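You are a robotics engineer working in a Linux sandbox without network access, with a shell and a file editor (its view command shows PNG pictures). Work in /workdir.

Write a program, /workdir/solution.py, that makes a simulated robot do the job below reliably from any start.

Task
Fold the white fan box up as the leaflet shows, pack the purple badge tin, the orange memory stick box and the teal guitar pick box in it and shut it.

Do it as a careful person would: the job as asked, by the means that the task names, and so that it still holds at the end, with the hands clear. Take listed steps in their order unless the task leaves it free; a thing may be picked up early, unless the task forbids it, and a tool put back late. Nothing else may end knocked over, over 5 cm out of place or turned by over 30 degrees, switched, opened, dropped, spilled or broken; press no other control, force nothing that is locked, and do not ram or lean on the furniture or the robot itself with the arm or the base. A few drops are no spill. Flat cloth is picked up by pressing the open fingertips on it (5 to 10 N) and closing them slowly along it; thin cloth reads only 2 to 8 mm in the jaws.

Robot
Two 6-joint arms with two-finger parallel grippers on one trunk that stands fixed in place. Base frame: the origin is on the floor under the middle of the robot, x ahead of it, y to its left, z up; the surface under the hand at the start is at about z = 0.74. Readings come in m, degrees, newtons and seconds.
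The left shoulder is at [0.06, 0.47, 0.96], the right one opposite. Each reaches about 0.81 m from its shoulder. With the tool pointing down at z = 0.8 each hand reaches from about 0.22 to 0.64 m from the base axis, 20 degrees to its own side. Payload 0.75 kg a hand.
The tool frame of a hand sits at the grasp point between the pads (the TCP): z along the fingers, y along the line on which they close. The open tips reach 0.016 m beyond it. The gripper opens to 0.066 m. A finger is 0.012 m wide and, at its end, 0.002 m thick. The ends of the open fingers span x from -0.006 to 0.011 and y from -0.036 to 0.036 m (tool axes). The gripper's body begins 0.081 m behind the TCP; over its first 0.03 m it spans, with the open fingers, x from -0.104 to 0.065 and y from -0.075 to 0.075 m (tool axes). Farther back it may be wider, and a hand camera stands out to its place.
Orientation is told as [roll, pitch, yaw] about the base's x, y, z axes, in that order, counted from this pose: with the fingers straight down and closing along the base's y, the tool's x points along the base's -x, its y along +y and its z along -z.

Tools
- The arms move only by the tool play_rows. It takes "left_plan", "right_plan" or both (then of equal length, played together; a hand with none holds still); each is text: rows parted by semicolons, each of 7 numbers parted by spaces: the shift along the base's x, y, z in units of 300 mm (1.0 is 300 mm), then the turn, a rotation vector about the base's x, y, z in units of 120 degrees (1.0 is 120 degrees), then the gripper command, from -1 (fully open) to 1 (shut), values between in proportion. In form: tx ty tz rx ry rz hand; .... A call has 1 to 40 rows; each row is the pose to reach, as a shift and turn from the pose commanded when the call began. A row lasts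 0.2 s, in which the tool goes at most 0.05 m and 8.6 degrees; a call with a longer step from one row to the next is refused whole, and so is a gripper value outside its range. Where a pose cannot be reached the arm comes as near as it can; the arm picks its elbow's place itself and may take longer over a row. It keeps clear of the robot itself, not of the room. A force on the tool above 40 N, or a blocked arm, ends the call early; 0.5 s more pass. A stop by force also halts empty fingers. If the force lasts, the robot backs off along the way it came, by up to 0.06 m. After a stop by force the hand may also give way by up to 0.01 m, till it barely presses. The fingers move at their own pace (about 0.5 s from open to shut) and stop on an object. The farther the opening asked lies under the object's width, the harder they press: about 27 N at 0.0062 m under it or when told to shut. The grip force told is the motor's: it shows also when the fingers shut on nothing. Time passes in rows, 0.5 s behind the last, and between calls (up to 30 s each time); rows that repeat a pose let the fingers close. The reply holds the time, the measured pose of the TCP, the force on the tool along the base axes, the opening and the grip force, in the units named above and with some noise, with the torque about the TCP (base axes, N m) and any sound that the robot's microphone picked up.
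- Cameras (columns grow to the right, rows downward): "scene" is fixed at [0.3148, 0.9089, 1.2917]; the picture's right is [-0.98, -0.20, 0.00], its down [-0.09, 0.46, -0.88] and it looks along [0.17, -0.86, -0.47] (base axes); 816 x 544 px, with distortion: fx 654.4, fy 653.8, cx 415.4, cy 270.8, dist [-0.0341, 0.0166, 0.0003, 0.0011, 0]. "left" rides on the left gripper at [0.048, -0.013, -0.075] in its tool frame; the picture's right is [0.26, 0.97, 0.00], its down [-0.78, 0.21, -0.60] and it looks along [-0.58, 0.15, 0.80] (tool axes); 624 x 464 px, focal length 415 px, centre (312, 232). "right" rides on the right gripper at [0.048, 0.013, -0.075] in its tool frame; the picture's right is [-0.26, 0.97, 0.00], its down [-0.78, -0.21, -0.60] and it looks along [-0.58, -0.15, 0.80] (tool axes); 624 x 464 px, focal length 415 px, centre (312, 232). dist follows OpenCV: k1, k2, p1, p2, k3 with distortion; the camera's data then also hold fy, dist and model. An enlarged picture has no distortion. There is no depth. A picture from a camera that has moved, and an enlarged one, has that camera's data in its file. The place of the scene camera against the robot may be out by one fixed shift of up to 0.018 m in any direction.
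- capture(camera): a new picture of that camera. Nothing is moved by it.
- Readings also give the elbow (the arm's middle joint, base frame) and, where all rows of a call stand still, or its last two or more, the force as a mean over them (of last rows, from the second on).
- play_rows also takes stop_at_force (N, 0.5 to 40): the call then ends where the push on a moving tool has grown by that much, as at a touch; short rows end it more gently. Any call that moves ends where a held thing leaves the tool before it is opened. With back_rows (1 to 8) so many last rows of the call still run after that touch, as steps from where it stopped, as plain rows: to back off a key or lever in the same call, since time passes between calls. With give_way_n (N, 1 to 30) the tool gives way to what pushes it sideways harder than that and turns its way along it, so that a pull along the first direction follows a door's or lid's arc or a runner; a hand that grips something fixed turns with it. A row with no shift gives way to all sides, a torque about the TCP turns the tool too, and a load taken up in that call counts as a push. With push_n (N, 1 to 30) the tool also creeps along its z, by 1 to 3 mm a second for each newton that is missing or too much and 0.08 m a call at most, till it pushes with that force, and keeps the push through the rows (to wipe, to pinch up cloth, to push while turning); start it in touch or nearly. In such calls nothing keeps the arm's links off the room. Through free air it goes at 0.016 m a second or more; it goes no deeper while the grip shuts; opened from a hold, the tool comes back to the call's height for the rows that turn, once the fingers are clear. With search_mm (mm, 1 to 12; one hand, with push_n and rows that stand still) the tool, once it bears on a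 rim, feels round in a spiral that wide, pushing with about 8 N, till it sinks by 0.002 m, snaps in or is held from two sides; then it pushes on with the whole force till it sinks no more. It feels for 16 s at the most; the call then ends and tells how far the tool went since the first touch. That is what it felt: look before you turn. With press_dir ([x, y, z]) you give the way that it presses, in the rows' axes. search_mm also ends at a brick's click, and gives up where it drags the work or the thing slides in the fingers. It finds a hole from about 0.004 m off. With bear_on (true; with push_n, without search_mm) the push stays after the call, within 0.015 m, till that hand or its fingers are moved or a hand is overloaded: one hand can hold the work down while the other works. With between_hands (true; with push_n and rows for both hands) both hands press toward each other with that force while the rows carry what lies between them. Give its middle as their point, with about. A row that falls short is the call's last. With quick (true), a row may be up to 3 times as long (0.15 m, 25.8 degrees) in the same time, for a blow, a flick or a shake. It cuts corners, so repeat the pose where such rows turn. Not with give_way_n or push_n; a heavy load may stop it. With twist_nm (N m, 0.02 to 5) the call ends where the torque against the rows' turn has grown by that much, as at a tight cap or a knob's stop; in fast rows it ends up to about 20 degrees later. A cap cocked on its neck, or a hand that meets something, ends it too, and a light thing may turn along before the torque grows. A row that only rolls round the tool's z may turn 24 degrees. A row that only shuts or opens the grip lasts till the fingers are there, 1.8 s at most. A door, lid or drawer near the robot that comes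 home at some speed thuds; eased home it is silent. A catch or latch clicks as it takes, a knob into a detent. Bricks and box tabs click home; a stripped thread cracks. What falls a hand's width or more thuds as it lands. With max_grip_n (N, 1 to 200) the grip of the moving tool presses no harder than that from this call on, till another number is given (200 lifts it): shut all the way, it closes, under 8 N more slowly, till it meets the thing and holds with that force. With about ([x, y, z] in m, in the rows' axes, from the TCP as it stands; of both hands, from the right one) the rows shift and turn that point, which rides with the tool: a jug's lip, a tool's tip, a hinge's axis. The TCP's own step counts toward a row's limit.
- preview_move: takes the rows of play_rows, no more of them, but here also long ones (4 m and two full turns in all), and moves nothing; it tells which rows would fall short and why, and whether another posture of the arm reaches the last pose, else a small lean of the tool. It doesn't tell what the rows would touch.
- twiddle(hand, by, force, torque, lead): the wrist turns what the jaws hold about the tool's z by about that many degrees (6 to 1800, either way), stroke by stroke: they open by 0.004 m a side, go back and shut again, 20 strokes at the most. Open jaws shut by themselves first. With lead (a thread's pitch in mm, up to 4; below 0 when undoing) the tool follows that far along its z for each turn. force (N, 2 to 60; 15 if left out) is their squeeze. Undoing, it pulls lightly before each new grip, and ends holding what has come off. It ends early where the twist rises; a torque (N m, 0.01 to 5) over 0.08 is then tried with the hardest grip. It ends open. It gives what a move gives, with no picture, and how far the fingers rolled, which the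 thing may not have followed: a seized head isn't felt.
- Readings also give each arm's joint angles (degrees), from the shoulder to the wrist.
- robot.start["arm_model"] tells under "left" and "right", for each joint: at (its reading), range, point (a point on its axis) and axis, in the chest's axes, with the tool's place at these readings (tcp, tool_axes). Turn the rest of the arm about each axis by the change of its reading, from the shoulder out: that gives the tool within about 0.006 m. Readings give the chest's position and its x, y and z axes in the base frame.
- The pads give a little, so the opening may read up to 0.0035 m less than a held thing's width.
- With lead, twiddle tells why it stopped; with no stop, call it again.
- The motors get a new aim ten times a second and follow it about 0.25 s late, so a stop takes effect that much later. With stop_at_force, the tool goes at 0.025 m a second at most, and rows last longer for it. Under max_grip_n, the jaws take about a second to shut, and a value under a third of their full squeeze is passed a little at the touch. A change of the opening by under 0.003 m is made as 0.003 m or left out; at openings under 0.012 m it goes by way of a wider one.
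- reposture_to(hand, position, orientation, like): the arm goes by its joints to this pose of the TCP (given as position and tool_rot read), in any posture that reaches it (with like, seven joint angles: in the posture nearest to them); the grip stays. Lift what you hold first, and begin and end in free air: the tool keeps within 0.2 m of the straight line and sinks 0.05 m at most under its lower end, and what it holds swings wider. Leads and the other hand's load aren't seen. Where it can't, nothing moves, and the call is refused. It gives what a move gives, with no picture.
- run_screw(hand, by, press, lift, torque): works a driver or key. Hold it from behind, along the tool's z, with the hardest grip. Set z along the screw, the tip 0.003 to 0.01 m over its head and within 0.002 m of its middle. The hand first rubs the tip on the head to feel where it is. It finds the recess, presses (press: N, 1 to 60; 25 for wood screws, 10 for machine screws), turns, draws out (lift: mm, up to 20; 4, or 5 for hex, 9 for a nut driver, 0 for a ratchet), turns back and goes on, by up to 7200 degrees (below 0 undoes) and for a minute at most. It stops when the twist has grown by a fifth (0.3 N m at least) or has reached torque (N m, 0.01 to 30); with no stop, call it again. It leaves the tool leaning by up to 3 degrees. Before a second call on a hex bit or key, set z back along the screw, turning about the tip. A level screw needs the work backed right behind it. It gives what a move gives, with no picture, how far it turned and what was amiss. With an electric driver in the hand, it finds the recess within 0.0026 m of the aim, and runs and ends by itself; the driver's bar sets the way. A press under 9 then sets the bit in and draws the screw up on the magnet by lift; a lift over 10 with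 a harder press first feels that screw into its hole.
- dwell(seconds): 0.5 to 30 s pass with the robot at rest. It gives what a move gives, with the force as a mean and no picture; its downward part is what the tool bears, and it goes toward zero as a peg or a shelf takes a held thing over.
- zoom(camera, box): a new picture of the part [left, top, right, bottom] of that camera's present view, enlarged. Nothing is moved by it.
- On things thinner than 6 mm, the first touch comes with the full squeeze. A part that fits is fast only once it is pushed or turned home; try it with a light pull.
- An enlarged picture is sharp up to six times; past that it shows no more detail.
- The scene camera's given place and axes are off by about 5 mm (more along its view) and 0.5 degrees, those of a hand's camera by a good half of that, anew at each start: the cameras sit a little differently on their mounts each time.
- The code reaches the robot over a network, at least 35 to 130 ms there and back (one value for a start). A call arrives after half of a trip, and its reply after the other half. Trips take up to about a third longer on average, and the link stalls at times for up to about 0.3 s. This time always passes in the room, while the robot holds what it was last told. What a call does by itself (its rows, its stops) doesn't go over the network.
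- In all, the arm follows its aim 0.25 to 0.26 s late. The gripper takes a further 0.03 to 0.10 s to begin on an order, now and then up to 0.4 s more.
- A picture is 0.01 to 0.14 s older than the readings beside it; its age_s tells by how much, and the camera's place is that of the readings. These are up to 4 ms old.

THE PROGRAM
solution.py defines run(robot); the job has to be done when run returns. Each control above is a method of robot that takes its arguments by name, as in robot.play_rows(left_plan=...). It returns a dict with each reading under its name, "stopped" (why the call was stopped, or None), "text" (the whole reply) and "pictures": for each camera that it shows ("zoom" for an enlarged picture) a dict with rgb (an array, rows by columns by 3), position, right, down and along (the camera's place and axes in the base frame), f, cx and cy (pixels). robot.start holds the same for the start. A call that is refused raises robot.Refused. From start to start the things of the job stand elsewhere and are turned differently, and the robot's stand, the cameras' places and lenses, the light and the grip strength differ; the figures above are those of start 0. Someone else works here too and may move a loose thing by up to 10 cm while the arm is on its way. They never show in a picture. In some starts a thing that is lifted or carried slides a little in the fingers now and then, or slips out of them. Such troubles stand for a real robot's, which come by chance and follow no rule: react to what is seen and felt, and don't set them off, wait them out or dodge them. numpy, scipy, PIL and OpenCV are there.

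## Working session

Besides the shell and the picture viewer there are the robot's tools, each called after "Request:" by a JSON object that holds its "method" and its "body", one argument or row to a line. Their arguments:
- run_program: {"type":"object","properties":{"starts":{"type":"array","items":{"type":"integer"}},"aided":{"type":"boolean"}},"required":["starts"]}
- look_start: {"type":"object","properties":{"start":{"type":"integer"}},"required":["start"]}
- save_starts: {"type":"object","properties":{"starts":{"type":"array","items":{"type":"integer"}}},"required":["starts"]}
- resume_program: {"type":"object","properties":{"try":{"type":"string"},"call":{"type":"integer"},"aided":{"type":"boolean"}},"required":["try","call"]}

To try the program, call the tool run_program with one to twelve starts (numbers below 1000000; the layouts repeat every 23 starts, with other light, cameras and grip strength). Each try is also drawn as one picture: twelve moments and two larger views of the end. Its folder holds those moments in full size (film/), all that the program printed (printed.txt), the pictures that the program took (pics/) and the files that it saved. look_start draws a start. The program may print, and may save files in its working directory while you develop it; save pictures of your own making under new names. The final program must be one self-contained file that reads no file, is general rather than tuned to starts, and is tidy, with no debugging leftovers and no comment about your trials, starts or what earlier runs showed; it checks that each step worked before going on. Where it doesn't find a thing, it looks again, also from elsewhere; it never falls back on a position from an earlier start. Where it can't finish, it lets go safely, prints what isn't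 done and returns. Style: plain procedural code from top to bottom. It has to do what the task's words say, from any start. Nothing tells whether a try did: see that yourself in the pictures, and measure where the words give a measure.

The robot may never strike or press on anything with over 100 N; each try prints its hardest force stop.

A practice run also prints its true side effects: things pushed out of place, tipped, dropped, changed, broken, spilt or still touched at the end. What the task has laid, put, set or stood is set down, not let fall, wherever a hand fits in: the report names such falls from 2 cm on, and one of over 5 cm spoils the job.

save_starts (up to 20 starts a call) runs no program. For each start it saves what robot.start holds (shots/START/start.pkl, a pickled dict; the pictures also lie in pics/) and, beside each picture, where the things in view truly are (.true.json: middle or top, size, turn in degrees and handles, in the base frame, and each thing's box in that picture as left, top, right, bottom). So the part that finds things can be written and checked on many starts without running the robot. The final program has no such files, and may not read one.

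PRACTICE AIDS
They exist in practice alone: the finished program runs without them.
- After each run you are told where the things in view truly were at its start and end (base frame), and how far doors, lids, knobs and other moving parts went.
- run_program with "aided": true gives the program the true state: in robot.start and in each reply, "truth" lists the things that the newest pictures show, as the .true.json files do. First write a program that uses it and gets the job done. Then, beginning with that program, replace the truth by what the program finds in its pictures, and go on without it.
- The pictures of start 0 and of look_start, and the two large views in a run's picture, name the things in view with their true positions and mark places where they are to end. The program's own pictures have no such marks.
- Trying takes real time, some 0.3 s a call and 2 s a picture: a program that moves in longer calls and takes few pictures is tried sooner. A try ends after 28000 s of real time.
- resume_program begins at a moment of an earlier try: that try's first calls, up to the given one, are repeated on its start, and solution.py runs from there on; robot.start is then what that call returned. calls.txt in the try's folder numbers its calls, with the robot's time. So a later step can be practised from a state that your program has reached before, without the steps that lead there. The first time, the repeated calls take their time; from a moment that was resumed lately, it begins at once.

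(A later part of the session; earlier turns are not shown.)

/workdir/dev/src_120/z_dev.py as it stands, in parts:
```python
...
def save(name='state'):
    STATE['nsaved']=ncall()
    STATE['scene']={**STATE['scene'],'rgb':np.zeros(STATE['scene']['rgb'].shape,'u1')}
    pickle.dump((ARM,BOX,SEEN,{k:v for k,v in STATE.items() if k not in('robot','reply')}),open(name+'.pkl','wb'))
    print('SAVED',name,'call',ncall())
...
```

View /workdir/dev/cmp75.png

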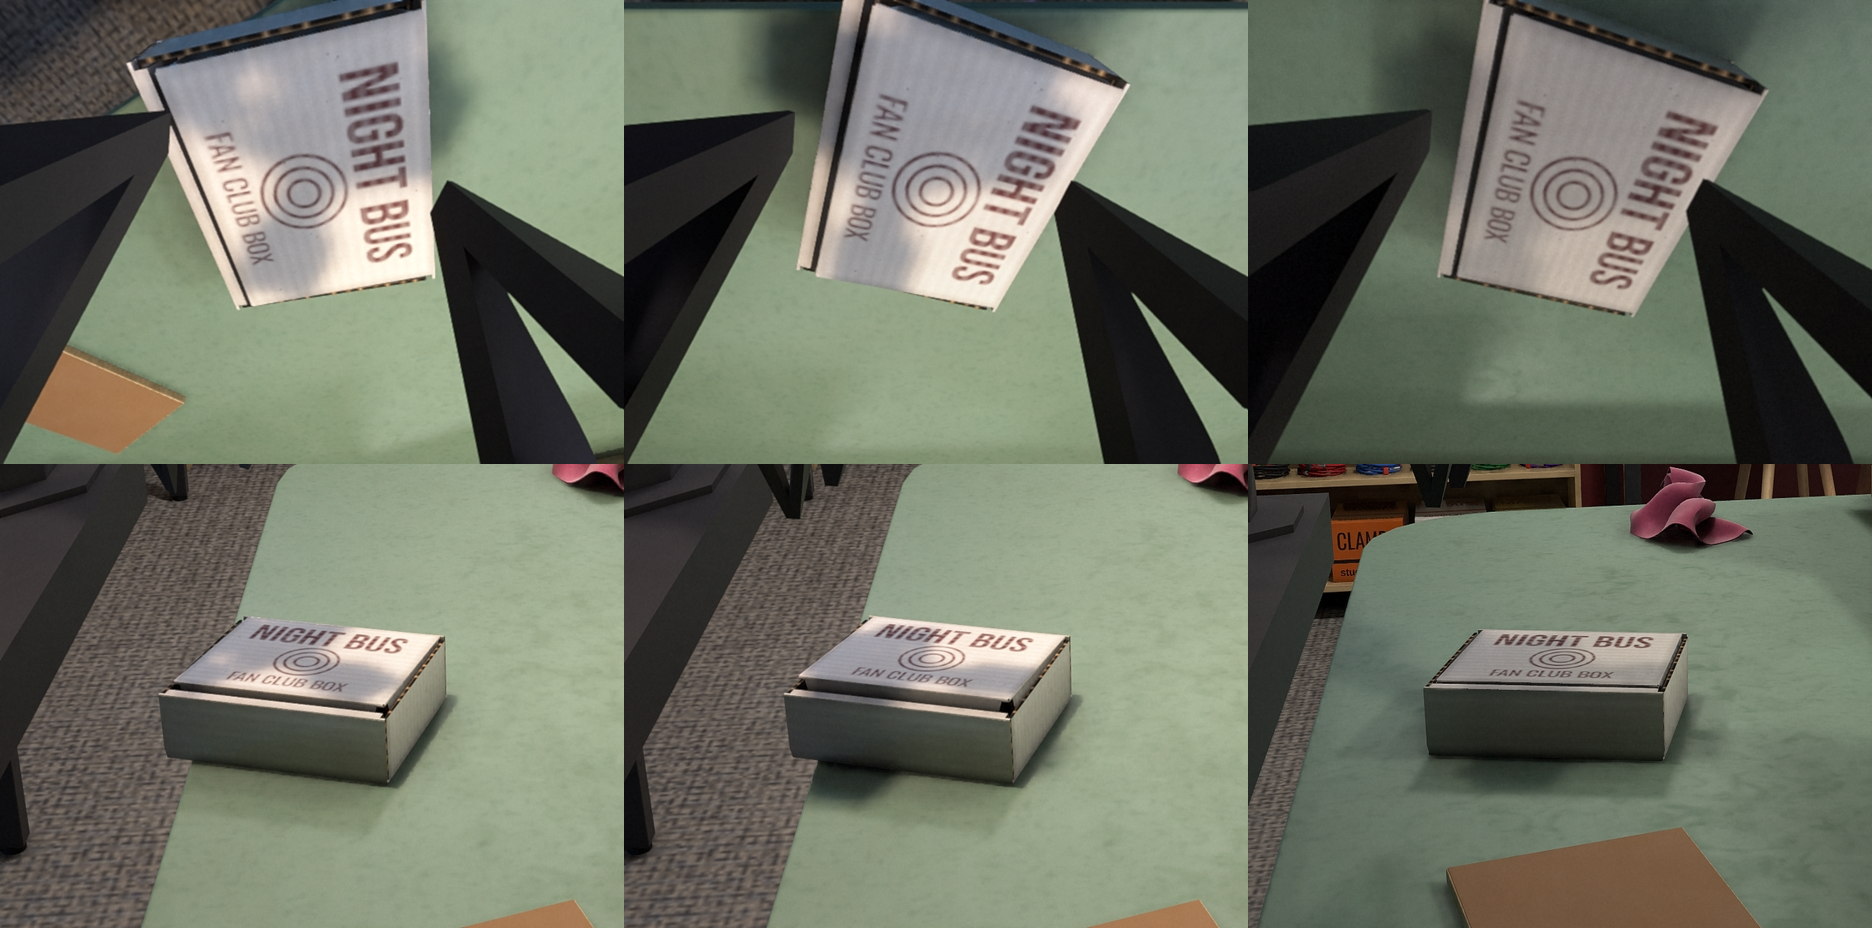

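```bash
cd /workdir; for d in runs/119_* runs/116_*; do echo "== $d"; grep -n -E "^(down|pressed|out)|click|  lk " $d/log.txt | tail -7 | cut -c1-190; done 2>/dev/null | head -150
```

```text
== runs/119_start504
113:0.8 0.9 TEXT heard: click, click
177:  lk 222 first -55 last 222 B=27 Lid=5
187:out t1406 | tip [-20 16 60] err [2 1 2] F [-2 1 5] gap 62/0N
188:down t1408 | tip [-23 14 48] err [-0 2 -3] F [-3 1 3] gap 62/1N
189:  mt 0.71/2 0.67/10 0.22/17 0.69/10 0.06/35  lk 51 first 51 last -32 B=89 Lid=90 tk=90
190:pressed t1437 | tip [-4 -39 45] err [-4 1 -3] F [-4 1 13] gap 50/0N
191:  mt 0.65/4 0.72/9 0.02/153 0.64/8 0.08/37  lk 38 first 38 last -55 B=89 Lid=90 tk=90
== runs/119_start518
99:0.7 0.9 TEXT heard: click, click
157:  lk 162 first -25 last 162 B=27 Lid=2
167:out t1208 | tip [-22 15 60] err [0 0 2] F [-2 0 2] gap 61/0N
168:down t1210 | tip [-25 14 50] err [-2 1 -1] F [-4 2 3] gap 61/0N
169:  mt 0.71/6 0.77/6 0.08/32 0.52/5 0.09/159  lk 29 first 29 last -31 B=89 Lid=90 tk=90
170:pressed t1240 | tip [-3 -38 49] err [-3 2 1] F [-6 4 21] gap 49/0N
171:  mt 0.67/1 0.61/1 0.05/63 0.55/11 0.07/164  lk 56 first 27 last -43 B=85 Lid=90 tk=90
== runs/119_start520
86:1.0 1.0 TEXT heard: click, click
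150:  lk 230 first -51 last 230 B=27 Lid=5
160:out t1224 | tip [-22 15 60] err [1 1 2] F [-1 1 3] gap 62/0N
161:down t1226 | tip [-24 14 48] err [-1 2 -3] F [-5 1 4] gap 62/1N
162:  mt 0.68/7 0.63/8 0.21/35 0.68/8 0.10/25  lk 28 first 13 last -29 B=85 Lid=81 tk=99
163:pressed t1259 | tip [-3 -38 49] err [-3 2 1] F [-5 3 19] gap 49/0N
164:  mt 0.67/1 0.63/1 0.03/150 0.69/1 0.11/23  lk 60 first 60 last -49 B=89 Lid=90 tk=90
== runs/119_start521
97:0.6 0.8 TEXT heard: click, click
164:  lk 177 first -34 last 177 B=27 Lid=2
174:out t1334 | tip [-21 15 60] err [2 1 1] F [-2 1 2] gap 62/0N
175:down t1336 | tip [-23 13 49] err [-1 1 -2] F [-5 1 4] gap 62/0N
176:  mt 0.66/8 0.70/8 0.09/34 0.72/8 0.04/168  lk 54 first 54 last -38 B=89 Lid=90 tk=90
178:pressed t1364 | tip [-3 -40 51] err [0 0 0] F [-2 2 3] gap 50/0N
179:  mt 0.58/2 0.63/2 0.07/151 0.62/2 0.02/184  lk 54 first 34 last -51 B=85 Lid=90 tk=90
== runs/119_start524
85:1.3 1.4 TEXT heard: click, click
159:  lk 167 first -72 last 167 B=27 Lid=2
169:out t1271 | tip [-22 14 60] err [0 -0 2] F [-2 -0 2] gap 62/0N
170:down t1272 | tip [-24 12 49] err [-2 0 -2] F [-6 1 3] gap 62/0N
171:  mt 0.76/4  lk 93 first 93 last 10 B=89 Lid=90 tk=90
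172:pressed t1298 | tip [-3 -39 48] err [-3 1 0] F [-4 3 20] gap 49/0N
173:  mt 0.81/2  lk 72 first 72 last -6 B=89 Lid=90 tk=90
== runs/119_start525
82:TEXT heard: click, click
146:  lk 145 first -13 last 145 B=27 Lid=2
156:out t1235 | tip [-22 15 59] err [1 0 0] F [4 1 -2] gap 62/0N
157:down t1237 | tip [-24 13 49] err [-1 1 -3] F [-2 0 4] gap 62/0N
158:  mt 0.60/4 0.50/3 0.07/26 0.57/9 0.29/64  lk 36 first 36 last -22 B=89 Lid=90 tk=90
159:pressed t1271 | tip [-3 -38 49] err [-3 2 1] F [-9 4 20] gap 49/0N
160:  mt 0.61/1 0.61/2 0.06/157 0.61/1 0.20/93  lk 30 first 30 last -36 B=89 Lid=90 tk=90
== runs/119_start528
87:1.3 1.5 TEXT heard: click, click
155:  lk 157 first -11 last 157 B=27 Lid=2
165:out t1256 | tip [-19 16 60] err [3 2 1] F [0 1 1] gap 62/1N
166:down t1258 | tip [-23 13 48] err [-1 1 -3] F [-6 2 4] gap 62/0N
167:  mt 0.56/2 0.61/3 0.04/136 0.59/3 0.15/161  lk 39 first 39 last -13 B=89 Lid=90 tk=90
168:pressed t1292 | tip [-2 -39 49] err [-2 1 1] F [-6 3 19] gap 50/0N
169:  mt 0.64/2 0.65/2 0.05/155 0.65/3 0.17/158  lk 36 first 36 last -29 B=89 Lid=90 tk=90
== runs/119_start530
86:1.1 1.3 TEXT heard: click, click
153:  lk 168 first -67 last 168 B=27 Lid=2
163:out t1202 | tip [-22 15 60] err [1 1 1] F [1 -0 1] gap 62/0N
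164:down t1204 | tip [-24 14 49] err [-2 2 -2] F [-5 2 4] gap 62/0N
165:  mt 0.81/6 0.82/7 0.06/51 0.82/6 0.06/43  lk 61 first 61 last 17 B=89 Lid=90 tk=90
167:pressed t1235 | tip [-3 -37 50] err [0 0 0] F [-3 1 3] gap 50/0N
168:  mt 0.82/2  lk 57 first 44 last 0 B=85 Lid=90 tk=90
== runs/119_start532
84:TEXT heard: click, click
152:  lk 154 first -3 last 154 B=24 Lid=8
162:out t1224 | tip [-22 13 59] err [0 -1 0] F [1 1 -2] gap 62/0N
163:down t1226 | tip [-23 12 50] err [-0 -0 -1] F [-3 1 5] gap 62/0N
164:  mt 0.77/4  lk 55 first 23 last -28 B=85 Lid=90 tk=90
165:pressed t1253 | tip [-3 -38 49] err [-3 2 1] F [-8 4 19] gap 50/0N
166:  mt 0.63/2 0.68/1 0.07/51 0.64/2 0.11/163  lk 67 first 39 last -45 B=85 Lid=90 tk=90
== runs/116_start54
90:1.0 1.1 TEXT heard: click, click
155:  lk 266 first -58 last 266 B=27 Lid=2
165:out t1207 | tip [-21 14 60] err [1 -0 2] F [2 2 3] gap 62/0N
166:down t1209 | tip [-23 14 50] err [-0 1 -1] F [-5 1 4] gap 62/0N
167:  mt 0.72/1  lk 75 first 75 last -4 B=89 Lid=90 tk=90
168:pressed t1236 | tip [-5 -40 44] err [-5 -0 -4] F [-2 -0 12] gap 50/1N
169:  mt 0.71/3 0.77/8 0.01/140 0.76/8 0.07/43  lk 50 first 35 last -21 B=85 Lid=90 tk=90
== runs/116_start55
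100:1.3 1.1 TEXT heard: click, click
165:  lk 139 first -2 last 139 B=27 Lid=2
175:out t1286 | tip [-21 15 61] err [1 1 2] F [2 1 4] gap 62/0N
176:down t1288 | tip [-25 13 49] err [-2 1 -2] F [-4 0 4] gap 62/0N
177:  mt 0.51/4 0.66/8 0.07/39 0.65/7 0.11/160  lk 29 first 29 last -26 B=89 Lid=90 tk=90
178:pressed t1317 | tip [-2 -39 50] err [-2 1 2] F [-4 2 21] gap 49/0N
179:  mt 0.65/2 0.66/2 0.06/155 0.66/2 0.17/148  lk 69 first 69 last -38 B=89 Lid=90 tk=90
== runs/116_start56
89:TEXT heard: click, click
151:  lk 247 first -69 last 247 B=27 Lid=2
161:out t1173 | tip [-21 14 59] err [2 -0 0] F [2 1 -1] gap 62/0N
162:down t1175 | tip [-23 12 49] err [-0 -0 -2] F [-5 1 4] gap 62/0N
163:  mt 0.63/3 0.68/4 0.04/138 0.68/4 0.05/44  lk 63 first 63 last 1 B=89 Lid=90 tk=90
164:pressed t1208 | tip [-3 -40 50] err [-3 0 2] F [-3 2 19] gap 49/0N
165:  mt 0.70/2 0.71/1 0.03/148 0.69/12 0.03/47  lk 63 first 57 last -14 B=85 Lid=90 tk=90
== runs/116_start57
76:1.0 1.2 TEXT heard: click, click
142:  lk 217 first -36 last 217 B=27 Lid=2
152:out t1148 | tip [-21 15 61] err [1 1 2] F [2 1 4] gap 62/0N
153:down t1149 | tip [-24 13 49] err [-2 1 -2] F [-6 1 4] gap 62/0N
154:  mt 0.68/8 0.72/8 0.13/21 0.72/8 0.02/170  lk 43 first 43 last -28 B=89 Lid=90 tk=90
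155:pressed t1181 | tip [-2 -40 50] err [-2 0 2] F [-4 2 20] gap 49/0N
156:  mt 0.66/2 0.63/2 0.05/41 0.38/2 0.06/169  lk 58 first 55 last -47 B=85 Lid=90 tk=90
== runs/116_start58
107:1.3 1.3 TEXT heard: click, click
167:  lk 167 first -22 last 167 B=24 Lid=8
177:out t1359 | tip [-20 15 60] err [2 1 1] F [0 1 3] gap 62/0N
178:down t1361 | tip [-24 13 48] err [-2 1 -4] F [-5 2 2] gap 62/0N
179:  mt 0.54/6 0.67/7 0.05/36 0.65/7 0.15/161  lk 67 first 67 last -28 B=89 Lid=90 tk=90
180:pressed t1395 | tip [-2 -39 49] err [-2 1 1] F [-4 2 21] gap 49/0N
181:  mt 0.67/2 0.62/2 0.07/151 0.61/11 0.09/160  lk 97 first 70 last -41 B=85 Lid=90 tk=90
== runs/116_start59
83:0.8 1.0 TEXT heard: click, click
143:  lk 201 first -49 last 201 B=27 Lid=5
153:out t1133 | tip [-21 16 61] err [1 2 2] F [-2 1 3] gap 62/0N
154:down t1135 | tip [-23 12 48] err [-0 0 -3] F [-6 1 2] gap 63/0N
155:  mt 0.72/2  lk 46 first 45 last -34 B=85 Lid=75 tk=105
156:pressed t1161 | tip [-4 -39 46] err [-4 1 -2] F [-1 1 16] gap 50/1N
157:  mt 0.68/1 0.79/11 0.04/160 0.72/2 0.04/29  lk 42 first 42 last -48 B=89 Lid=90 tk=90
== runs/116_start60
90:1.0 1.0 TEXT heard: click, click
154:  lk 221 first -66 last 221 B=27 Lid=2
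167:out t1247 | tip [-21 15 61] err [2 1 2] F [-3 1 5] gap 62/0N
168:down t1249 | tip [-25 12 48] err [-2 -0 -3] F [-7 1 3] gap 62/0N
169:  mt 0.70/2 0.72/12 0.17/26 0.70/13 0.16/33  lk 58 first 58 last -27 B=89 Lid=90 tk=90
170:pressed t1284 | tip [-3 -37 48] err [-3 3 -0] F [-9 5 19] gap 49/0N
171:  mt 0.80/1  lk 38 first 38 last -51 B=89 Lid=90 tk=90
== runs/116_start61
97:TEXT heard: click, click
== runs/116_start62
78:0.4 0.6 TEXT heard: click, click
138:  lk 255 first -95 last 255 B=27 Lid=2
148:out t1067 | tip [-22 15 60] err [1 1 2] F [-0 1 2] gap 62/0N
149:down t1069 | tip [-23 14 49] err [-0 2 -2] F [-5 1 3] gap 62/0N
150:  mt 0.54/8 0.76/11 0.19/27 0.74/11 0.04/10  lk 63 first 63 last 4 B=89 Lid=90 tk=90
152:pressed t1107 | tip [-3 -37 51] err [0 0 0] F [-1 1 2] gap 50/0N
153:  mt 0.77/1  lk 66 first 66 last -25 B=89 Lid=90 tk=90
== runs/116_start63
93:1.0 1.0 TEXT heard: click, click
157:  lk 252 first -78 last 252 B=27 Lid=2
167:out t1217 | tip [-20 15 60] err [3 1 1] F [-0 1 2] gap 62/0N
168:down t1218 | tip [-22 13 49] err [0 1 -2] F [-6 3 4] gap 62/0N
169:  mt 0.61/4 0.73/7 0.10/37 0.70/7 0.05/4  lk 83 first 83 last -0 B=89 Lid=90 tk=90
171:pressed t1256 | tip [-1 -39 50] err [0 0 0] F [0 1 2] gap 50/0N
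172:  mt 0.79/2  lk 58 first 58 last -13 B=89 Lid=90 tk=90
== runs/116_start64
89:1.3 1.3 TEXT heard: click, click
154:  lk 218 first -69 last 218 B=27 Lid=2
164:out t1192 | tip [-22 14 59] err [0 -0 0] F [-2 1 -1] gap 62/1N
```

```bash
cd /workdir; cat src/z_dev.py; cat dev/build.py; cat dev/m1.py; sed -n 165,260p src/c_cal.py
```

```text
import pickle,re
np.set_printoptions(precision=2,suppress=True,linewidth=200)
VIEWS=[];LOG=[];LAST={};CALLS=[]
def save_log():pickle.dump((LOG,ARM),open('log.pkl','wb'));pickle.dump(CALLS,open('calls.pkl','wb'))
NAMES={'left side':'sideL','right side':'sideR','left front ear':'front_earL','right front ear':'front_earR','left back ear':'back_earL','right back ear':'back_earR','front wall':'front','wall top':'top','inner wall':'inner','back wall':'back','lid':'lid','left lid wing':'wingL','right lid wing':'wingR'}
SHORT={'sideL':'sL','sideR':'sR','front_earL':'feL','front_earR':'feR','back_earL':'beL','back_earR':'beR','front':'F','top':'T','inner':'I','back':'B','lid':'Lid','wingL':'wL','wingR':'wR','tuck':'tk'}
def true_state(tr=None):
    tr=tr or STATE['reply'].get('truth') or [];B=None;a={};tilt=0
    for t in tr:
        if t['name']=='white fan box':B=pose(t['centre'][:2]+[t['centre'][2]-.0015],rot(UP,t['yaw']));tilt=t['tilt']
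        elif 'now' in t and t['name'].startswith('white fan box'):a[NAMES.get(t['name'][14:],'tuck')]=t['now']
    return B,a,tilt
def fmt(a):return ' '.join('%s=%.0f'%(SHORT[k],a[k]) for k in SHORT if k in a)
def yaw_of(B):return np.degrees(np.arctan2(B[1,0],B[0,0]))
def say(tag='',h=None,off=(0,0,TIP)):
    B,a,tilt=true_state();r=STATE['reply']
    s='%s t%.0f'%(tag,r['time_s'])
    if B is not None and not h:s+=' box %.0f %.0f %.0f%s %s'%(B[0,3]*1000,B[1,3]*1000,yaw_of(B),' tilt %s'%tilt if tilt else '',fmt({k:x for k,x in a.items() if abs(x-LAST.get(k,0))>1.1}));LAST.update({k:x for k,x in a.items() if abs(x-LAST.get(k,0))>1.1})
    if h:s+=' '+fmt({k:x for k,x in a.items() if abs(x-BOX['angles'].get(k,0))>4 and (k in('back','lid','tuck') or BOX['angles']['tuck']<5)})
    if h and B is not None:s+=' @%s%s'%((apply(inv(BOX['pose']),B[:3,3])[:2]*1000).round(),' TILT %s'%tilt if tilt else '')
    if h:s+=' | tip %s err %s F %s gap %.0f/%.0fN'%((apply(inv(BOX['pose'])@tool(h),off)*1000).round(),(inv(BOX['pose'])[:3,:3]@(apply(tool(h),off)-apply(aim(h),off))*1000).round(),(BOX['pose'][:3,:3].T@force(h)).round(0),opening(h)*1000,r[h+'_grip_force'])
    s=re.sub(r'\[ +','[',re.sub(r'\. *','  ',s) if 0 else re.sub(r' +',' ',re.sub(r'\.(?!\d)','',s)))
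    print(s)
def ncall():return STATE['robot']._n-1+STATE.get('n0',0)
def save(name='state'):
    STATE['nsaved']=ncall()
    STATE['scene']={**STATE['scene'],'rgb':np.zeros(STATE['scene']['rgb'].shape,'u1')}
    pickle.dump((ARM,BOX,SEEN,{k:v for k,v in STATE.items() if k not in('robot','reply')}),open(name+'.pkl','wb'))
    print('SAVED',name,'call',ncall())
def save_views():
    pickle.dump((VIEWS,ARM,SEEN,BOX),open('views.pkl','wb'))
def keep_view(w):
    VIEWS.append(({k:v for k,v in w.items() if k not in('channels','rgb')}|{'hidden':cv2.imencode('.png',w['hidden'].astype('u1'))[1],'call':(ncall(),STATE['robot']._n-1),'seen':dict(SEEN)},dict(BOX['angles']),BOX['pose'],STATE['reply'].get('truth')))
def load(robot,blob):
    import base64,zlib
    a,b,s,st=pickle.loads(zlib.decompress(base64.b64decode(blob)))
    for h in HANDS:ARM[h].update(a[h])
    for h in HANDS:ARM[h].setdefault('push',np.zeros(3));ARM[h].setdefault('load',[])
    STATE['clicked']=False
    STATE['ledge']=(np.array([1.,0,0]),.82)
    BOX.update(b);SEEN.update(s);STATE.update(st);STATE.update(robot=robot,reply=robot.start,n0=st.get('nsaved',38))
def overlay(view,name=None):
    C=inv(BOX['pose'])@view_pose(view);im=view['rgb'][...,::-1].copy();im[view['hidden']>0]//=2
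    sm,n,kind=visible_edges(view,C,BOX['angles'],SAMPLES);px,_=project(view,C,model_points(sm,BOX['angles']))
    for p,k in zip(px,kind):cv2.circle(im,tuple((p*16).astype(int)),18,(0,0,255) if k else (255,255,0),-1,cv2.LINE_AA,4)
    if name:cv2.imwrite('o_%03d_%s.png'%(ncall(),name),im)
    return im
def snap(r=.2,v=0):return look_from_afar(apply(BOX['pose'],[0,v,.04]),r)
def compare(tag,names=()):
    B,a,tilt=true_state();s=tag+' '+fmt({k:BOX['angles'][k] for k in names})
    if B is not None:
        e=inv(B)@BOX['pose'];s+=' |pe %.0f %.0f %.1f'%(e[0,3]*1000,e[1,3]*1000,yaw_of(e))
        bad={k:x for k,x in a.items() if abs(x-BOX['angles'][k])>2.5}
        if bad:s+=' TRUE '+' '.join('%s=%.0f(%.0f)'%(SHORT[k],x,BOX['angles'][k]) for k,x in bad.items())
    print(s)
def run(robot):
    if BLOB:load(robot,BLOB)
    else:set_up(robot)
    import sys,traceback
    out=sys.stdout;sys.stdout=open('log.txt','w',buffering=1)
    try:main(robot)
    except Exception:traceback.print_exc(file=sys.stdout)
    finally:
        save();save_views();save_log();sys.stdout.close();sys.stdout=out
        L=open('log.txt').read().split('\n')[:-2]
        print('\n'.join(l[:170] for l in (L[-STATE['tail']:] if STATE.get('tail') else [l for l in L if l.startswith(('Stopped','The box is'))] or L[-6:])))

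def body_gap(ql,qr,gl=.03,gr=.03):
    from scipy.spatial import cKDTree
    def cloud(h,q,g):
        out=[];rng=np.random.default_rng(0)
        for b in arm_bodies(h,q,g):
            i=rng.integers(0,len(b),(600,3));w=rng.dirichlet([.4]*3,600);out.append(np.vstack([b,(b[i]*w[...,None]).sum(1)]))
        return np.vstack(out)
    return cKDTree(cloud('left',ql,gl)).query(cloud('right',qr,gr))[0].min()

def rewind(n,hs=('left',)):
    STATE['n0']=n
    for h in hs:ARM[h].update(q=joints(h),sent=read_pose(h),lost=True,push=np.zeros(3),gap=opening(h))
def trace(tag,h,side,names=('front','top','inner'),frame=None):
    B,a,tilt=true_state();F=frame if frame is not None else crease_frame('front')
    p=apply(inv(F)@tool(h),[0,-side*opening(h)/2,TIP])*1000;f=F[:3,:3].T@force(h)
    print(tag,' '.join('%s=%.0f'%(SHORT[k],a[k]) for k in names if k in a),'tip %.1f %.1f lean %.0f gap %.1f/%.0f F %.0f %.0f'%(p[0],p[2],np.degrees(np.arcsin((inv(F)@tool(h))[0,2])),opening(h)*1000,STATE['reply'][h+'_grip_force'],f[0],f[2]))
def good_error(name,T):
    t=[t for t in STATE['reply'].get('truth') or [] if t['name'].endswith(name)]
    print(name[:5],(T[:3,3]*1000).round(),*([((T[:2,3]-t[0]['centre'][:2])*1000).round(),'%.0f'%((yaw_of(T)-t[0]['yaw']+90)%180-90)] if t else []))
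import sys,glob,base64,zlib
# build.py experiment.py [state.pkl]
s=''.join(open(f).read() for f in sorted(glob.glob('/workdir/src/*.py')))
if len(sys.argv)>2:s+='\nBLOB=%r\n'%base64.b64encode(zlib.compress(open(glob.glob(sys.argv[2])[0],'rb').read()))
else:s+='\nBLOB=None\n'
s+=open(sys.argv[1]).read()
compile(s,'solution.py','exec');open('/workdir/solution.py','w').write(s)
def main(robot):
    job(robot)


def match(views, searched, turn, leave_out, shape):
    """Fit the place of a box with these crease angles to the pictures, if need be after searching one of them, without
    changing the model. Returns the share of the edges found, the fitted model and the trimmed pictures."""
    before, views = dict(BOX), [dict(view) for view in views]
    BOX['angles'] = {**BOX['angles'], **shape}
    if searched is not None:
        search(views[searched], .14, turn)
    fit(views, {'box': ON_TABLE * .008}, (14, 10, 6), leave_out)
    share, expected = fit(views, {'box': ON_TABLE * .004, **bent_creases(leave_out)}, (5, 4, 2.5, 1.5), leave_out)
    after = dict(BOX)
    BOX.update(before)
    return share * min(expected / 60, 1), after, views


def bent_creases(but):
    return {name: 1.5 for name, angle in BOX['angles'].items() if angle and name not in but}


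def sight(target, leave_out, aside=0, shapes=({},)):
    """Find the box's place, in whichever of these shapes it is, with the left hand's camera and the scene camera.
    Returns their pictures."""
    misses = 0
    for _ in range(6):
        centre = apply(BOX['pose'], target)
        views = [dict(overview('left', centre, .27 + .04 * misses, aside + 70 * (misses > 1)), slack=2),
                 dict(look_from_afar(centre, .36 if misses else .24), slack=5)]
        for view in views:
            channels(view)
        matches = [max((match(views, None, 0, leave_out, shape) for shape in shapes), key=lambda m: m[0])]
        if matches[0][0] < .72 or apart(matches[0][1]['pose'], BOX['pose'])[0] > .006:
            matches += [match(views, i, 180 if misses else 45, leave_out, shape) for i in (0, 1) for shape in shapes]
        share, model, views = max(matches, key=lambda m: m[0])
        print('  mt', *['%.2f/%.0f' % (m[0], 1000 * apart(m[1]['pose'], BOX['pose'])[0]) for m in matches], end='')  # DEV
        if share > (.3 if misses and apart(model['pose'], BOX['pose'])[0] < .012 else .5):
            BOX.update(model)
            if np.linalg.norm(apply(BOX['pose'], target) - centre) < .04:
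                return views
        else:
            print(' LOST')  # DEV
            misses += 1
    raise Stuck('the box was lost from sight')


def survey(guesses=(), u=0.0, v=0.0):
    """Look at the box around u, v and bring the model up to date. guesses lists the creases that may have changed, each
    with its least and greatest angle. One that is not found there is sought more widely, from another side too."""
    names, views = [name for name, _, _ in guesses], []
    BOX['angles'].update({name: (low + high) / 2 for name, low, high in guesses})
    for aside, wider in ((0, 0), (70, 25)):
        views += sight([u, v, .02], names, aside)
        scores = [sweep(views, name, low - wider, high + wider / 2) for name, low, high in guesses]
        if min(scores, default=99) > 10:
            break
    share, _ = fit(views, {'box': ON_TABLE * .002, **bent_creases(names), **dict.fromkeys(names, 3)}, (3, 2, 1.5, 1))  # DEV+
    BOX['last survey'] = [(name, BOX['angles'][name] - 20, BOX['angles'][name] + 20) for name in names], u, v
    compare(' sv %.2f %s' % (share, np.round(scores)), names)  # DEV
    return views


def refresh(h, least=.45):
    """Take the box's place from the hand's camera, close up."""
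    before = BOX['pose']
    share, expected = fit([look(h)], {'box': ON_TABLE * .004}, (8, 5, 3, 2, 1))
    print('r%.2f/%.0f' % (share, 1000 * apart(before, BOX['pose'])[0]), end=' ')  # DEV
    if share < least and expected > 25:
        BOX['pose'] = before
        if not BOX.get('confirmed'):
            raise Moved
```

```bash
cd /workdir; cat > solution.py <<'E'
import numpy as np
def show(tag, r):
    a={t['name'][14:]:t['now'] for t in r.get('truth') or [] if 'now' in t}
    z={t['name'][14:]:t['centre'][2] for t in r.get('truth') or [] if 'now' in t}
    print(tag,'t%.1f'%r['time_s'],{k:a.get(k) for k in ('back wall','lid','lid flap','left lid wing','right lid wing','left side','right side')},z.get('lid flap'),r['left_position'],r['left_ft_force'],[l for l in r['text'].split('\n') if 'heard' in l])
def run(robot):
    show('start',robot.start)
    print([ (t['name'],t['centre']) for t in robot.start.get('truth') or [] if 'fan box' not in t['name']])
    g=1-2*.05/.066
    for i in range(8):
        show('up',robot.play_rows(left_plan='0 0 %.4f 0 0 0 %.3f'%(.004/.3,g)))
    robot.dwell(seconds=20)
    show('later',robot.play_rows(left_plan='0 0 %.4f 0 0 0 %.3f'%(.004/.3,g)))
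E
```

```text
(no output)
```

Request:
{"method": "resume_program", "body": {
  "try": "121_start75",
  "call": 802,
  "aided": true
}}

```text
start 75: the program ran to its end; ended at 1566 s after 10 calls; force stops 0; side effects: none; picture: runs/122_start75/film.png
truly, at the start (base frame, m): white fan box middle [0.448, 0.164, 0.741], turned -35.0 degrees; purple badge tin middle [0.392, -0.211, 0.758], turned -60.0 degrees; white fan box inside top [0.449, 0.166, 0.743], turned -35.0 degrees; orange memory stick box middle [0.472, -0.206, 0.757], turned -79.0 degrees; teal guitar pick box middle [0.542, -0.168, 0.757], turned -63.0 degrees; brown goods board middle [0.469, -0.197, 0.744], turned -72.0 degrees; white fan box left front ear middle [0.304, 0.149, 0.741], turned to -0.0 degrees (shut 90.0, open 0.0); white fan box inner wall middle [0.366, 0.047, 0.741], turned to 0.0 degrees (shut 90.0, open 0.0); white fan box wall top middle [0.381, 0.068, 0.741], turned to -0.0 degrees (shut 90.0, open 0.0); white fan box front wall middle [0.395, 0.089, 0.741], turned to -0.0 degrees (shut 90.0, open 0.0); white fan box left side middle [0.358, 0.227, 0.741], turned to 0.0 degrees (shut 90.0, open 0.0); white fan box right front ear middle [0.484, 0.025, 0.741], turned to -0.0 degrees (shut 90.0, open 0.0); white fan box left back ear middle [0.41, 0.301, 0.741], turned to 0.0 degrees (shut 90.0, open 0.0); white fan box right side middle [0.537, 0.102, 0.741], turned to 0.0 degrees (shut 90.0, open 0.0); white fan box back wall middle [0.5, 0.24, 0.741], turned to -0.0 degrees (shut 90.0, open 0.0)
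truly, at the end (base frame, m): white fan box middle [0.376, 0.17, 0.741], turned -18.0 degrees; white fan box inside top [0.377, 0.171, 0.743], turned -18.0 degrees; white fan box wall top middle [0.356, 0.107, 0.787], turned to 88.1 degrees (shut 90.0, open 0.0); white fan box lid middle [0.379, 0.176, 0.783], turned to 95.5 degrees (shut 90.0, open 0.0); white fan box inner wall middle [0.357, 0.111, 0.765], turned to 91.0 degrees (shut 90.0, open 0.0); white fan box lid flap middle [0.358, 0.115, 0.762], turned to 84.0 degrees (shut 90.0, open 0.0); white fan box front wall middle [0.355, 0.104, 0.764], turned to 89.4 degrees (shut 90.0, open 0.0); white fan box left front ear middle [0.301, 0.125, 0.764], turned to 89.6 degrees (shut 90.0, open 0.0); white fan box right front ear middle [0.411, 0.089, 0.764], turned to 89.6 degrees (shut 90.0, open 0.0); white fan box left side middle [0.294, 0.197, 0.764], turned to 89.7 degrees (shut 90.0, open 0.0); white fan box right lid wing middle [0.456, 0.149, 0.766], turned to 90.3 degrees (shut 90.0, open 0.0); white fan box right side middle [0.459, 0.143, 0.764], turned to 89.7 degrees (shut 90.0, open 0.0); white fan box back wall middle [0.398, 0.236, 0.764], turned to 87.4 degrees (shut 90.0, open 0.0); white fan box left back ear middle [0.339, 0.251, 0.764], turned to 89.4 degrees (shut 90.0, open 0.0); white fan box right back ear middle [0.455, 0.213, 0.764], turned to 89.4 degrees (shut 90.0, open 0.0); brown goods board middle [0.469, -0.197, 0.744], turned -72.0 degrees
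truly, parts that move: white fan box left front ear turns from 90 (shut) to 0 (open) degrees: -0 at the start, -31.7 to 157.5 on the way, 89.6 at the end; white fan box inner wall turns from 90 (shut) to 0 (open) degrees: 0 at the start, 0 to 111.7 on the way, 91 at the end; white fan box wall top turns from 90 (shut) to 0 (open) degrees: -0 at the start, -0 to 90.3 on the way, 88.1 at the end; white fan box front wall turns from 90 (shut) to 0 (open) degrees: -0 at the start, -0.1 to 90.6 on the way, 89.4 at the end; white fan box left side turns from 90 (shut) to 0 (open) degrees: 0 at the start, 0 to 150.2 on the way, 89.7 at the end; white fan box right front ear turns from 90 (shut) to 0 (open) degrees: -0 at the start, -27.6 to 157.2 on the way, 89.6 at the end; white fan box left back ear turns from 90 (shut) to 0 (open) degrees: 0 at the start, -32 to 156.5 on the way, 89.4 at the end; white fan box right side turns from 90 (shut) to 0 (open) degrees: 0 at the start, 0 to 148.9 on the way, 89.7 at the end
start t1537.8 {'back wall': None, 'lid': 94.9, 'lid flap': 84.8, 'left lid wing': 89.6, 'right lid wing': 90.3, 'left side': 89.7, 'right side': 89.7} 0.762 [0.3655, 0.1417, 0.8017] [0.2, -0.7, 10.6] []
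[('purple badge tin', [0.346, 0.17, 0.752]), ('orange memory stick box', [0.39, 0.209, 0.751]), ('teal guitar pick box', [0.402, 0.15, 0.751])]
up t1538.6 {'back wall': None, 'lid': 95.0, 'lid flap': 84.7, 'left lid wing': 89.6, 'right lid wing': 90.3, 'left side': 89.7, 'right side': 89.7} 0.762 [0.3655, 0.1418, 0.8017] [-0.1, -0.2, 5.8] []
up t1539.4 {'back wall': None, 'lid': 95.5, 'lid flap': 84.0, 'left lid wing': 89.6, 'right lid wing': 90.3, 'left side': 89.7, 'right side': 89.7} 0.762 [0.3647, 0.1433, 0.8018] [-0.2, -0.4, 0.6] []
up t1540.2 {'back wall': None, 'lid': 95.5, 'lid flap': 84.0, 'left lid wing': 89.6, 'right lid wing': 90.3, 'left side': 89.7, 'right side': 89.7} 0.762 [0.3631, 0.1452, 0.8019] [1.5, -1.2, -1.8] []
up t1541.1 {'back wall': None, 'lid': 95.5, 'lid flap': 84.0, 'left lid wing': 89.6, 'right lid wing': 90.3, 'left side': 89.7, 'right side': 89.7} 0.762 [0.3619, 0.1463, 0.802] [2.4, -2.1, -4.0] []
up t1541.9 {'back wall': None, 'lid': 95.5, 'lid flap': 84.0, 'left lid wing': 89.6, 'right lid wing': 90.3, 'left side': 89.7, 'right side': 89.7} 0.762 [0.3608, 0.1474, 0.8031] [1.1, -2.3, -4.2] []
up t1542.7 {'back wall': None, 'lid': 95.5, 'lid flap': 84.0, 'left lid wing': 89.6, 'right lid wing': 90.3, 'left side': 89.7, 'right side': 89.7} 0.762 [0.3603, 0.1481, 0.8069] [1.2, -1.3, -4.9] []
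up t1543.5 {'back wall': None, 'lid': 95.5, 'lid flap': 84.0, 'left lid wing': 89.6, 'right lid wing': 90.3, 'left side': 89.7, 'right side': 89.7} 0.762 [0.36, 0.1482, 0.8102] [-0.2, 0.2, -5.1] []
up t1544.5 {'back wall': None, 'lid': 95.5, 'lid flap': 84.0, 'left lid wing': 89.6, 'right lid wing': 90.3, 'left side': 89.7, 'right side': 89.7} 0.762 [0.3604, 0.148, 0.814] [-1.0, 0.3, -4.6] []
later t1565.9 {'back wall': None, 'lid': 95.5, 'lid flap': 84.0, 'left lid wing': 89.6, 'right lid wing': 90.3, 'left side': 89.7, 'right side': 89.7} 0.762 [0.3616, 0.1473, 0.8193] [2.6, -1.0, -5.4] []
```

```bash
cd /workdir; cat > solution.py <<'E'
import numpy as np
def show(tag, r):
    a={t['name'][14:]:t['now'] for t in r.get('truth') or [] if 'now' in t}
    z={t['name'][14:]:t['centre'][2] for t in r.get('truth') or [] if 'now' in t}
    print(tag,'t%.1f'%r['time_s'],{k:a.get(k) for k in ('back wall','lid','lid flap','left lid wing','right lid wing','left side','right side')},z.get('lid flap'),r['left_position'],r['left_ft_force'],[l for l in r['text'].split('\n') if 'heard' in l])
def run(robot):
    show('start',robot.start)
E
python3 - <<'E'
from PIL import Image
import glob
print(sorted(glob.glob('/workdir/runs/122_start75/pics/*'))[:8])
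E
```

```text
[]
```

Request:
{"method": "resume_program", "body": {
  "try": "121_start75",
  "call": 803,
  "aided": true
}}

```text
start 75: the program ran to its end; ended at 1539 s after 0 calls; force stops 0; side effects: none; picture: runs/123_start75/film.png
truly, at the start (base frame, m): white fan box middle [0.448, 0.164, 0.741], turned -35.0 degrees; purple badge tin middle [0.392, -0.211, 0.758], turned -60.0 degrees; white fan box inside top [0.449, 0.166, 0.743], turned -35.0 degrees; orange memory stick box middle [0.472, -0.206, 0.757], turned -79.0 degrees; teal guitar pick box middle [0.542, -0.168, 0.757], turned -63.0 degrees; brown goods board middle [0.469, -0.197, 0.744], turned -72.0 degrees; white fan box left front ear middle [0.304, 0.149, 0.741], turned to -0.0 degrees (shut 90.0, open 0.0); white fan box inner wall middle [0.366, 0.047, 0.741], turned to 0.0 degrees (shut 90.0, open 0.0); white fan box wall top middle [0.381, 0.068, 0.741], turned to -0.0 degrees (shut 90.0, open 0.0); white fan box front wall middle [0.395, 0.089, 0.741], turned to -0.0 degrees (shut 90.0, open 0.0); white fan box left side middle [0.358, 0.227, 0.741], turned to 0.0 degrees (shut 90.0, open 0.0); white fan box right front ear middle [0.484, 0.025, 0.741], turned to -0.0 degrees (shut 90.0, open 0.0); white fan box left back ear middle [0.41, 0.301, 0.741], turned to 0.0 degrees (shut 90.0, open 0.0); white fan box right side middle [0.537, 0.102, 0.741], turned to 0.0 degrees (shut 90.0, open 0.0); white fan box back wall middle [0.5, 0.24, 0.741], turned to -0.0 degrees (shut 90.0, open 0.0)
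truly, at the end (base frame, m): white fan box middle [0.376, 0.17, 0.741], turned -18.0 degrees; white fan box inside top [0.377, 0.171, 0.743], turned -18.0 degrees; white fan box wall top middle [0.356, 0.107, 0.787], turned to 88.1 degrees (shut 90.0, open 0.0); white fan box lid middle [0.379, 0.177, 0.79], turned to 89.6 degrees (shut 90.0, open 0.0); white fan box lid flap middle [0.358, 0.115, 0.776], turned to 89.1 degrees (shut 90.0, open 0.0); white fan box inner wall middle [0.357, 0.111, 0.765], turned to 91.0 degrees (shut 90.0, open 0.0); white fan box front wall middle [0.355, 0.104, 0.764], turned to 89.3 degrees (shut 90.0, open 0.0); white fan box right lid wing middle [0.455, 0.148, 0.774], turned to 90.3 degrees (shut 90.0, open 0.0); white fan box right side middle [0.459, 0.143, 0.764], turned to 89.7 degrees (shut 90.0, open 0.0); white fan box left side middle [0.294, 0.197, 0.764], turned to 89.7 degrees (shut 90.0, open 0.0); white fan box back wall middle [0.398, 0.236, 0.764], turned to 86.9 degrees (shut 90.0, open 0.0); brown goods board middle [0.469, -0.197, 0.744], turned -72.0 degrees
truly, parts that move: white fan box left front ear turns from 90 (shut) to 0 (open) degrees: -0 at the start, -0 to -0 on the way, -0 at the end; white fan box inner wall turns from 90 (shut) to 0 (open) degrees: 0 at the start, 0 to 91 on the way, 91 at the end; white fan box wall top turns from 90 (shut) to 0 (open) degrees: -0 at the start, -0 to 88.1 on the way, 88.1 at the end; white fan box front wall turns from 90 (shut) to 0 (open) degrees: -0 at the start, -0 to 89.4 on the way, 89.3 at the end; white fan box left side turns from 90 (shut) to 0 (open) degrees: 0 at the start, 0 to 89.7 on the way, 89.7 at the end; white fan box right front ear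 turns from 90 (shut) to 0 (open) degrees: -0 at the start, -0 to -0 on the way, -0 at the end; white fan box left back ear turns from 90 (shut) to 0 (open) degrees: 0 at the start, 0 to 0 on the way, 0 at the end; white fan box right side turns from 90 (shut) to 0 (open) degrees: 0 at the start, 0 to 89.7 on the way, 89.7 at the end
start t1539.2 {'back wall': 86.9, 'lid': 89.6, 'lid flap': 89.1, 'left lid wing': None, 'right lid wing': 90.3, 'left side': 89.7, 'right side': 89.7} 0.776 [0.3674, 0.14, 0.854] [0.3, -0.9, -5.4] []
```

```bash
cd /workdir; cat runs/121_start75/pics/864_zoom.json | head -c 600; cat > solution.py <<'E'
import numpy as np
def run(robot):
    p=robot.start['pictures'].get('scene') or robot.capture(camera='scene')['pictures']['scene']
    q=np.array([.362,.125,.79])-p['position'];q=np.array([q@p['right'],q@p['down'],q@p['along']])
    x,y=q[0]/q[2]*p['f']+p['cx'],q[1]/q[2]*p['f']+p['cy']
    robot.zoom(camera='scene',box=[int(x-68),int(y-45),int(x+68),int(y+45)])
    robot.capture(camera='left')
E
```

```text
{"position": [0.4893, -0.9034, 1.2533], "right": [0.9953, -0.0971, 0.0], "down": [-0.0374, -0.383, -0.923], "along": [0.0896, 0.9186, -0.3848], "f": 1928.6, "cx": 794.2, "cy": 205.0, "age_s": 0.091}
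```

Request:
{"method": "resume_program", "body": {
  "try": "121_start75",
  "call": 802,
  "aided": true
}}

```text
start 75: the program ran to its end; ended at 1538 s after 3 calls; force stops 0; side effects: fan box inner is still touched; fan box lid is still touched; picture: runs/124_start75/film.png
truly, at the start (base frame, m): white fan box middle [0.448, 0.164, 0.741], turned -35.0 degrees; purple badge tin middle [0.392, -0.211, 0.758], turned -60.0 degrees; white fan box inside top [0.449, 0.166, 0.743], turned -35.0 degrees; orange memory stick box middle [0.472, -0.206, 0.757], turned -79.0 degrees; teal guitar pick box middle [0.542, -0.168, 0.757], turned -63.0 degrees; brown goods board middle [0.469, -0.197, 0.744], turned -72.0 degrees; white fan box left front ear middle [0.304, 0.149, 0.741], turned to -0.0 degrees (shut 90.0, open 0.0); white fan box inner wall middle [0.366, 0.047, 0.741], turned to 0.0 degrees (shut 90.0, open 0.0); white fan box wall top middle [0.381, 0.068, 0.741], turned to -0.0 degrees (shut 90.0, open 0.0); white fan box front wall middle [0.395, 0.089, 0.741], turned to -0.0 degrees (shut 90.0, open 0.0); white fan box left side middle [0.358, 0.227, 0.741], turned to 0.0 degrees (shut 90.0, open 0.0); white fan box right front ear middle [0.484, 0.025, 0.741], turned to -0.0 degrees (shut 90.0, open 0.0); white fan box left back ear middle [0.41, 0.301, 0.741], turned to 0.0 degrees (shut 90.0, open 0.0); white fan box right side middle [0.537, 0.102, 0.741], turned to 0.0 degrees (shut 90.0, open 0.0); white fan box back wall middle [0.5, 0.24, 0.741], turned to -0.0 degrees (shut 90.0, open 0.0)
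truly, at the end (base frame, m): white fan box middle [0.377, 0.169, 0.741], turned -18.0 degrees; white fan box inside top [0.377, 0.171, 0.743], turned -18.0 degrees; white fan box wall top middle [0.356, 0.107, 0.787], turned to 88.1 degrees (shut 90.0, open 0.0); white fan box lid middle [0.379, 0.176, 0.783], turned to 94.9 degrees (shut 90.0, open 0.0); white fan box lid flap middle [0.359, 0.114, 0.762], turned to 84.8 degrees (shut 90.0, open 0.0); white fan box inner wall middle [0.357, 0.11, 0.765], turned to 91.0 degrees (shut 90.0, open 0.0); white fan box front wall middle [0.355, 0.104, 0.764], turned to 89.4 degrees (shut 90.0, open 0.0); white fan box left lid wing middle [0.3, 0.199, 0.766], turned to 89.6 degrees (shut 90.0, open 0.0); white fan box right lid wing middle [0.456, 0.148, 0.766], turned to 90.3 degrees (shut 90.0, open 0.0); white fan box left side middle [0.294, 0.196, 0.764], turned to 89.7 degrees (shut 90.0, open 0.0); white fan box right side middle [0.459, 0.142, 0.764], turned to 89.7 degrees (shut 90.0, open 0.0); white fan box back wall middle [0.398, 0.236, 0.764], turned to 88.1 degrees (shut 90.0, open 0.0); brown goods board middle [0.469, -0.197, 0.744], turned -72.0 degrees
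truly, parts that move: white fan box left front ear turns from 90 (shut) to 0 (open) degrees: -0 at the start, -0 to -0 on the way, -0 at the end; white fan box inner wall turns from 90 (shut) to 0 (open) degrees: 0 at the start, 0 to 91 on the way, 91 at the end; white fan box wall top turns from 90 (shut) to 0 (open) degrees: -0 at the start, -0 to 88.1 on the way, 88.1 at the end; white fan box front wall turns from 90 (shut) to 0 (open) degrees: -0 at the start, -0 to 89.4 on the way, 89.4 at the end; white fan box left side turns from 90 (shut) to 0 (open) degrees: 0 at the start, 0 to 89.7 on the way, 89.7 at the end; white fan box right front ear turns from 90 (shut) to 0 (open) degrees: -0 at the start, -0 to -0 on the way, -0 at the end; white fan box left back ear turns from 90 (shut) to 0 (open) degrees: 0 at the start, 0 to 0 on the way, 0 at the end; white fan box right side turns from 90 (shut) to 0 (open) degrees: 0 at the start, 0 to 89.7 on the way, 89.7 at the end
```

```bash
cd /workdir; python3 - <<'E'
from PIL import Image
import glob
fs=sorted(glob.glob('runs/124_start75/pics/*.png'));print(fs)
fs=[f for f in fs if 'zoom' in f or 'left' in f][-2:]
W=Image.new('RGB',(816+624,544))
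x=0
for f in fs:
    im=Image.open(f).convert('RGB');W.paste(im,(x,0));x+=im.size[0]
W.save('dev/cmp75.png')
E
```

```text
['runs/124_start75/pics/862_scene.png', 'runs/124_start75/pics/863_zoom.png', 'runs/124_start75/pics/864_left.png']
```

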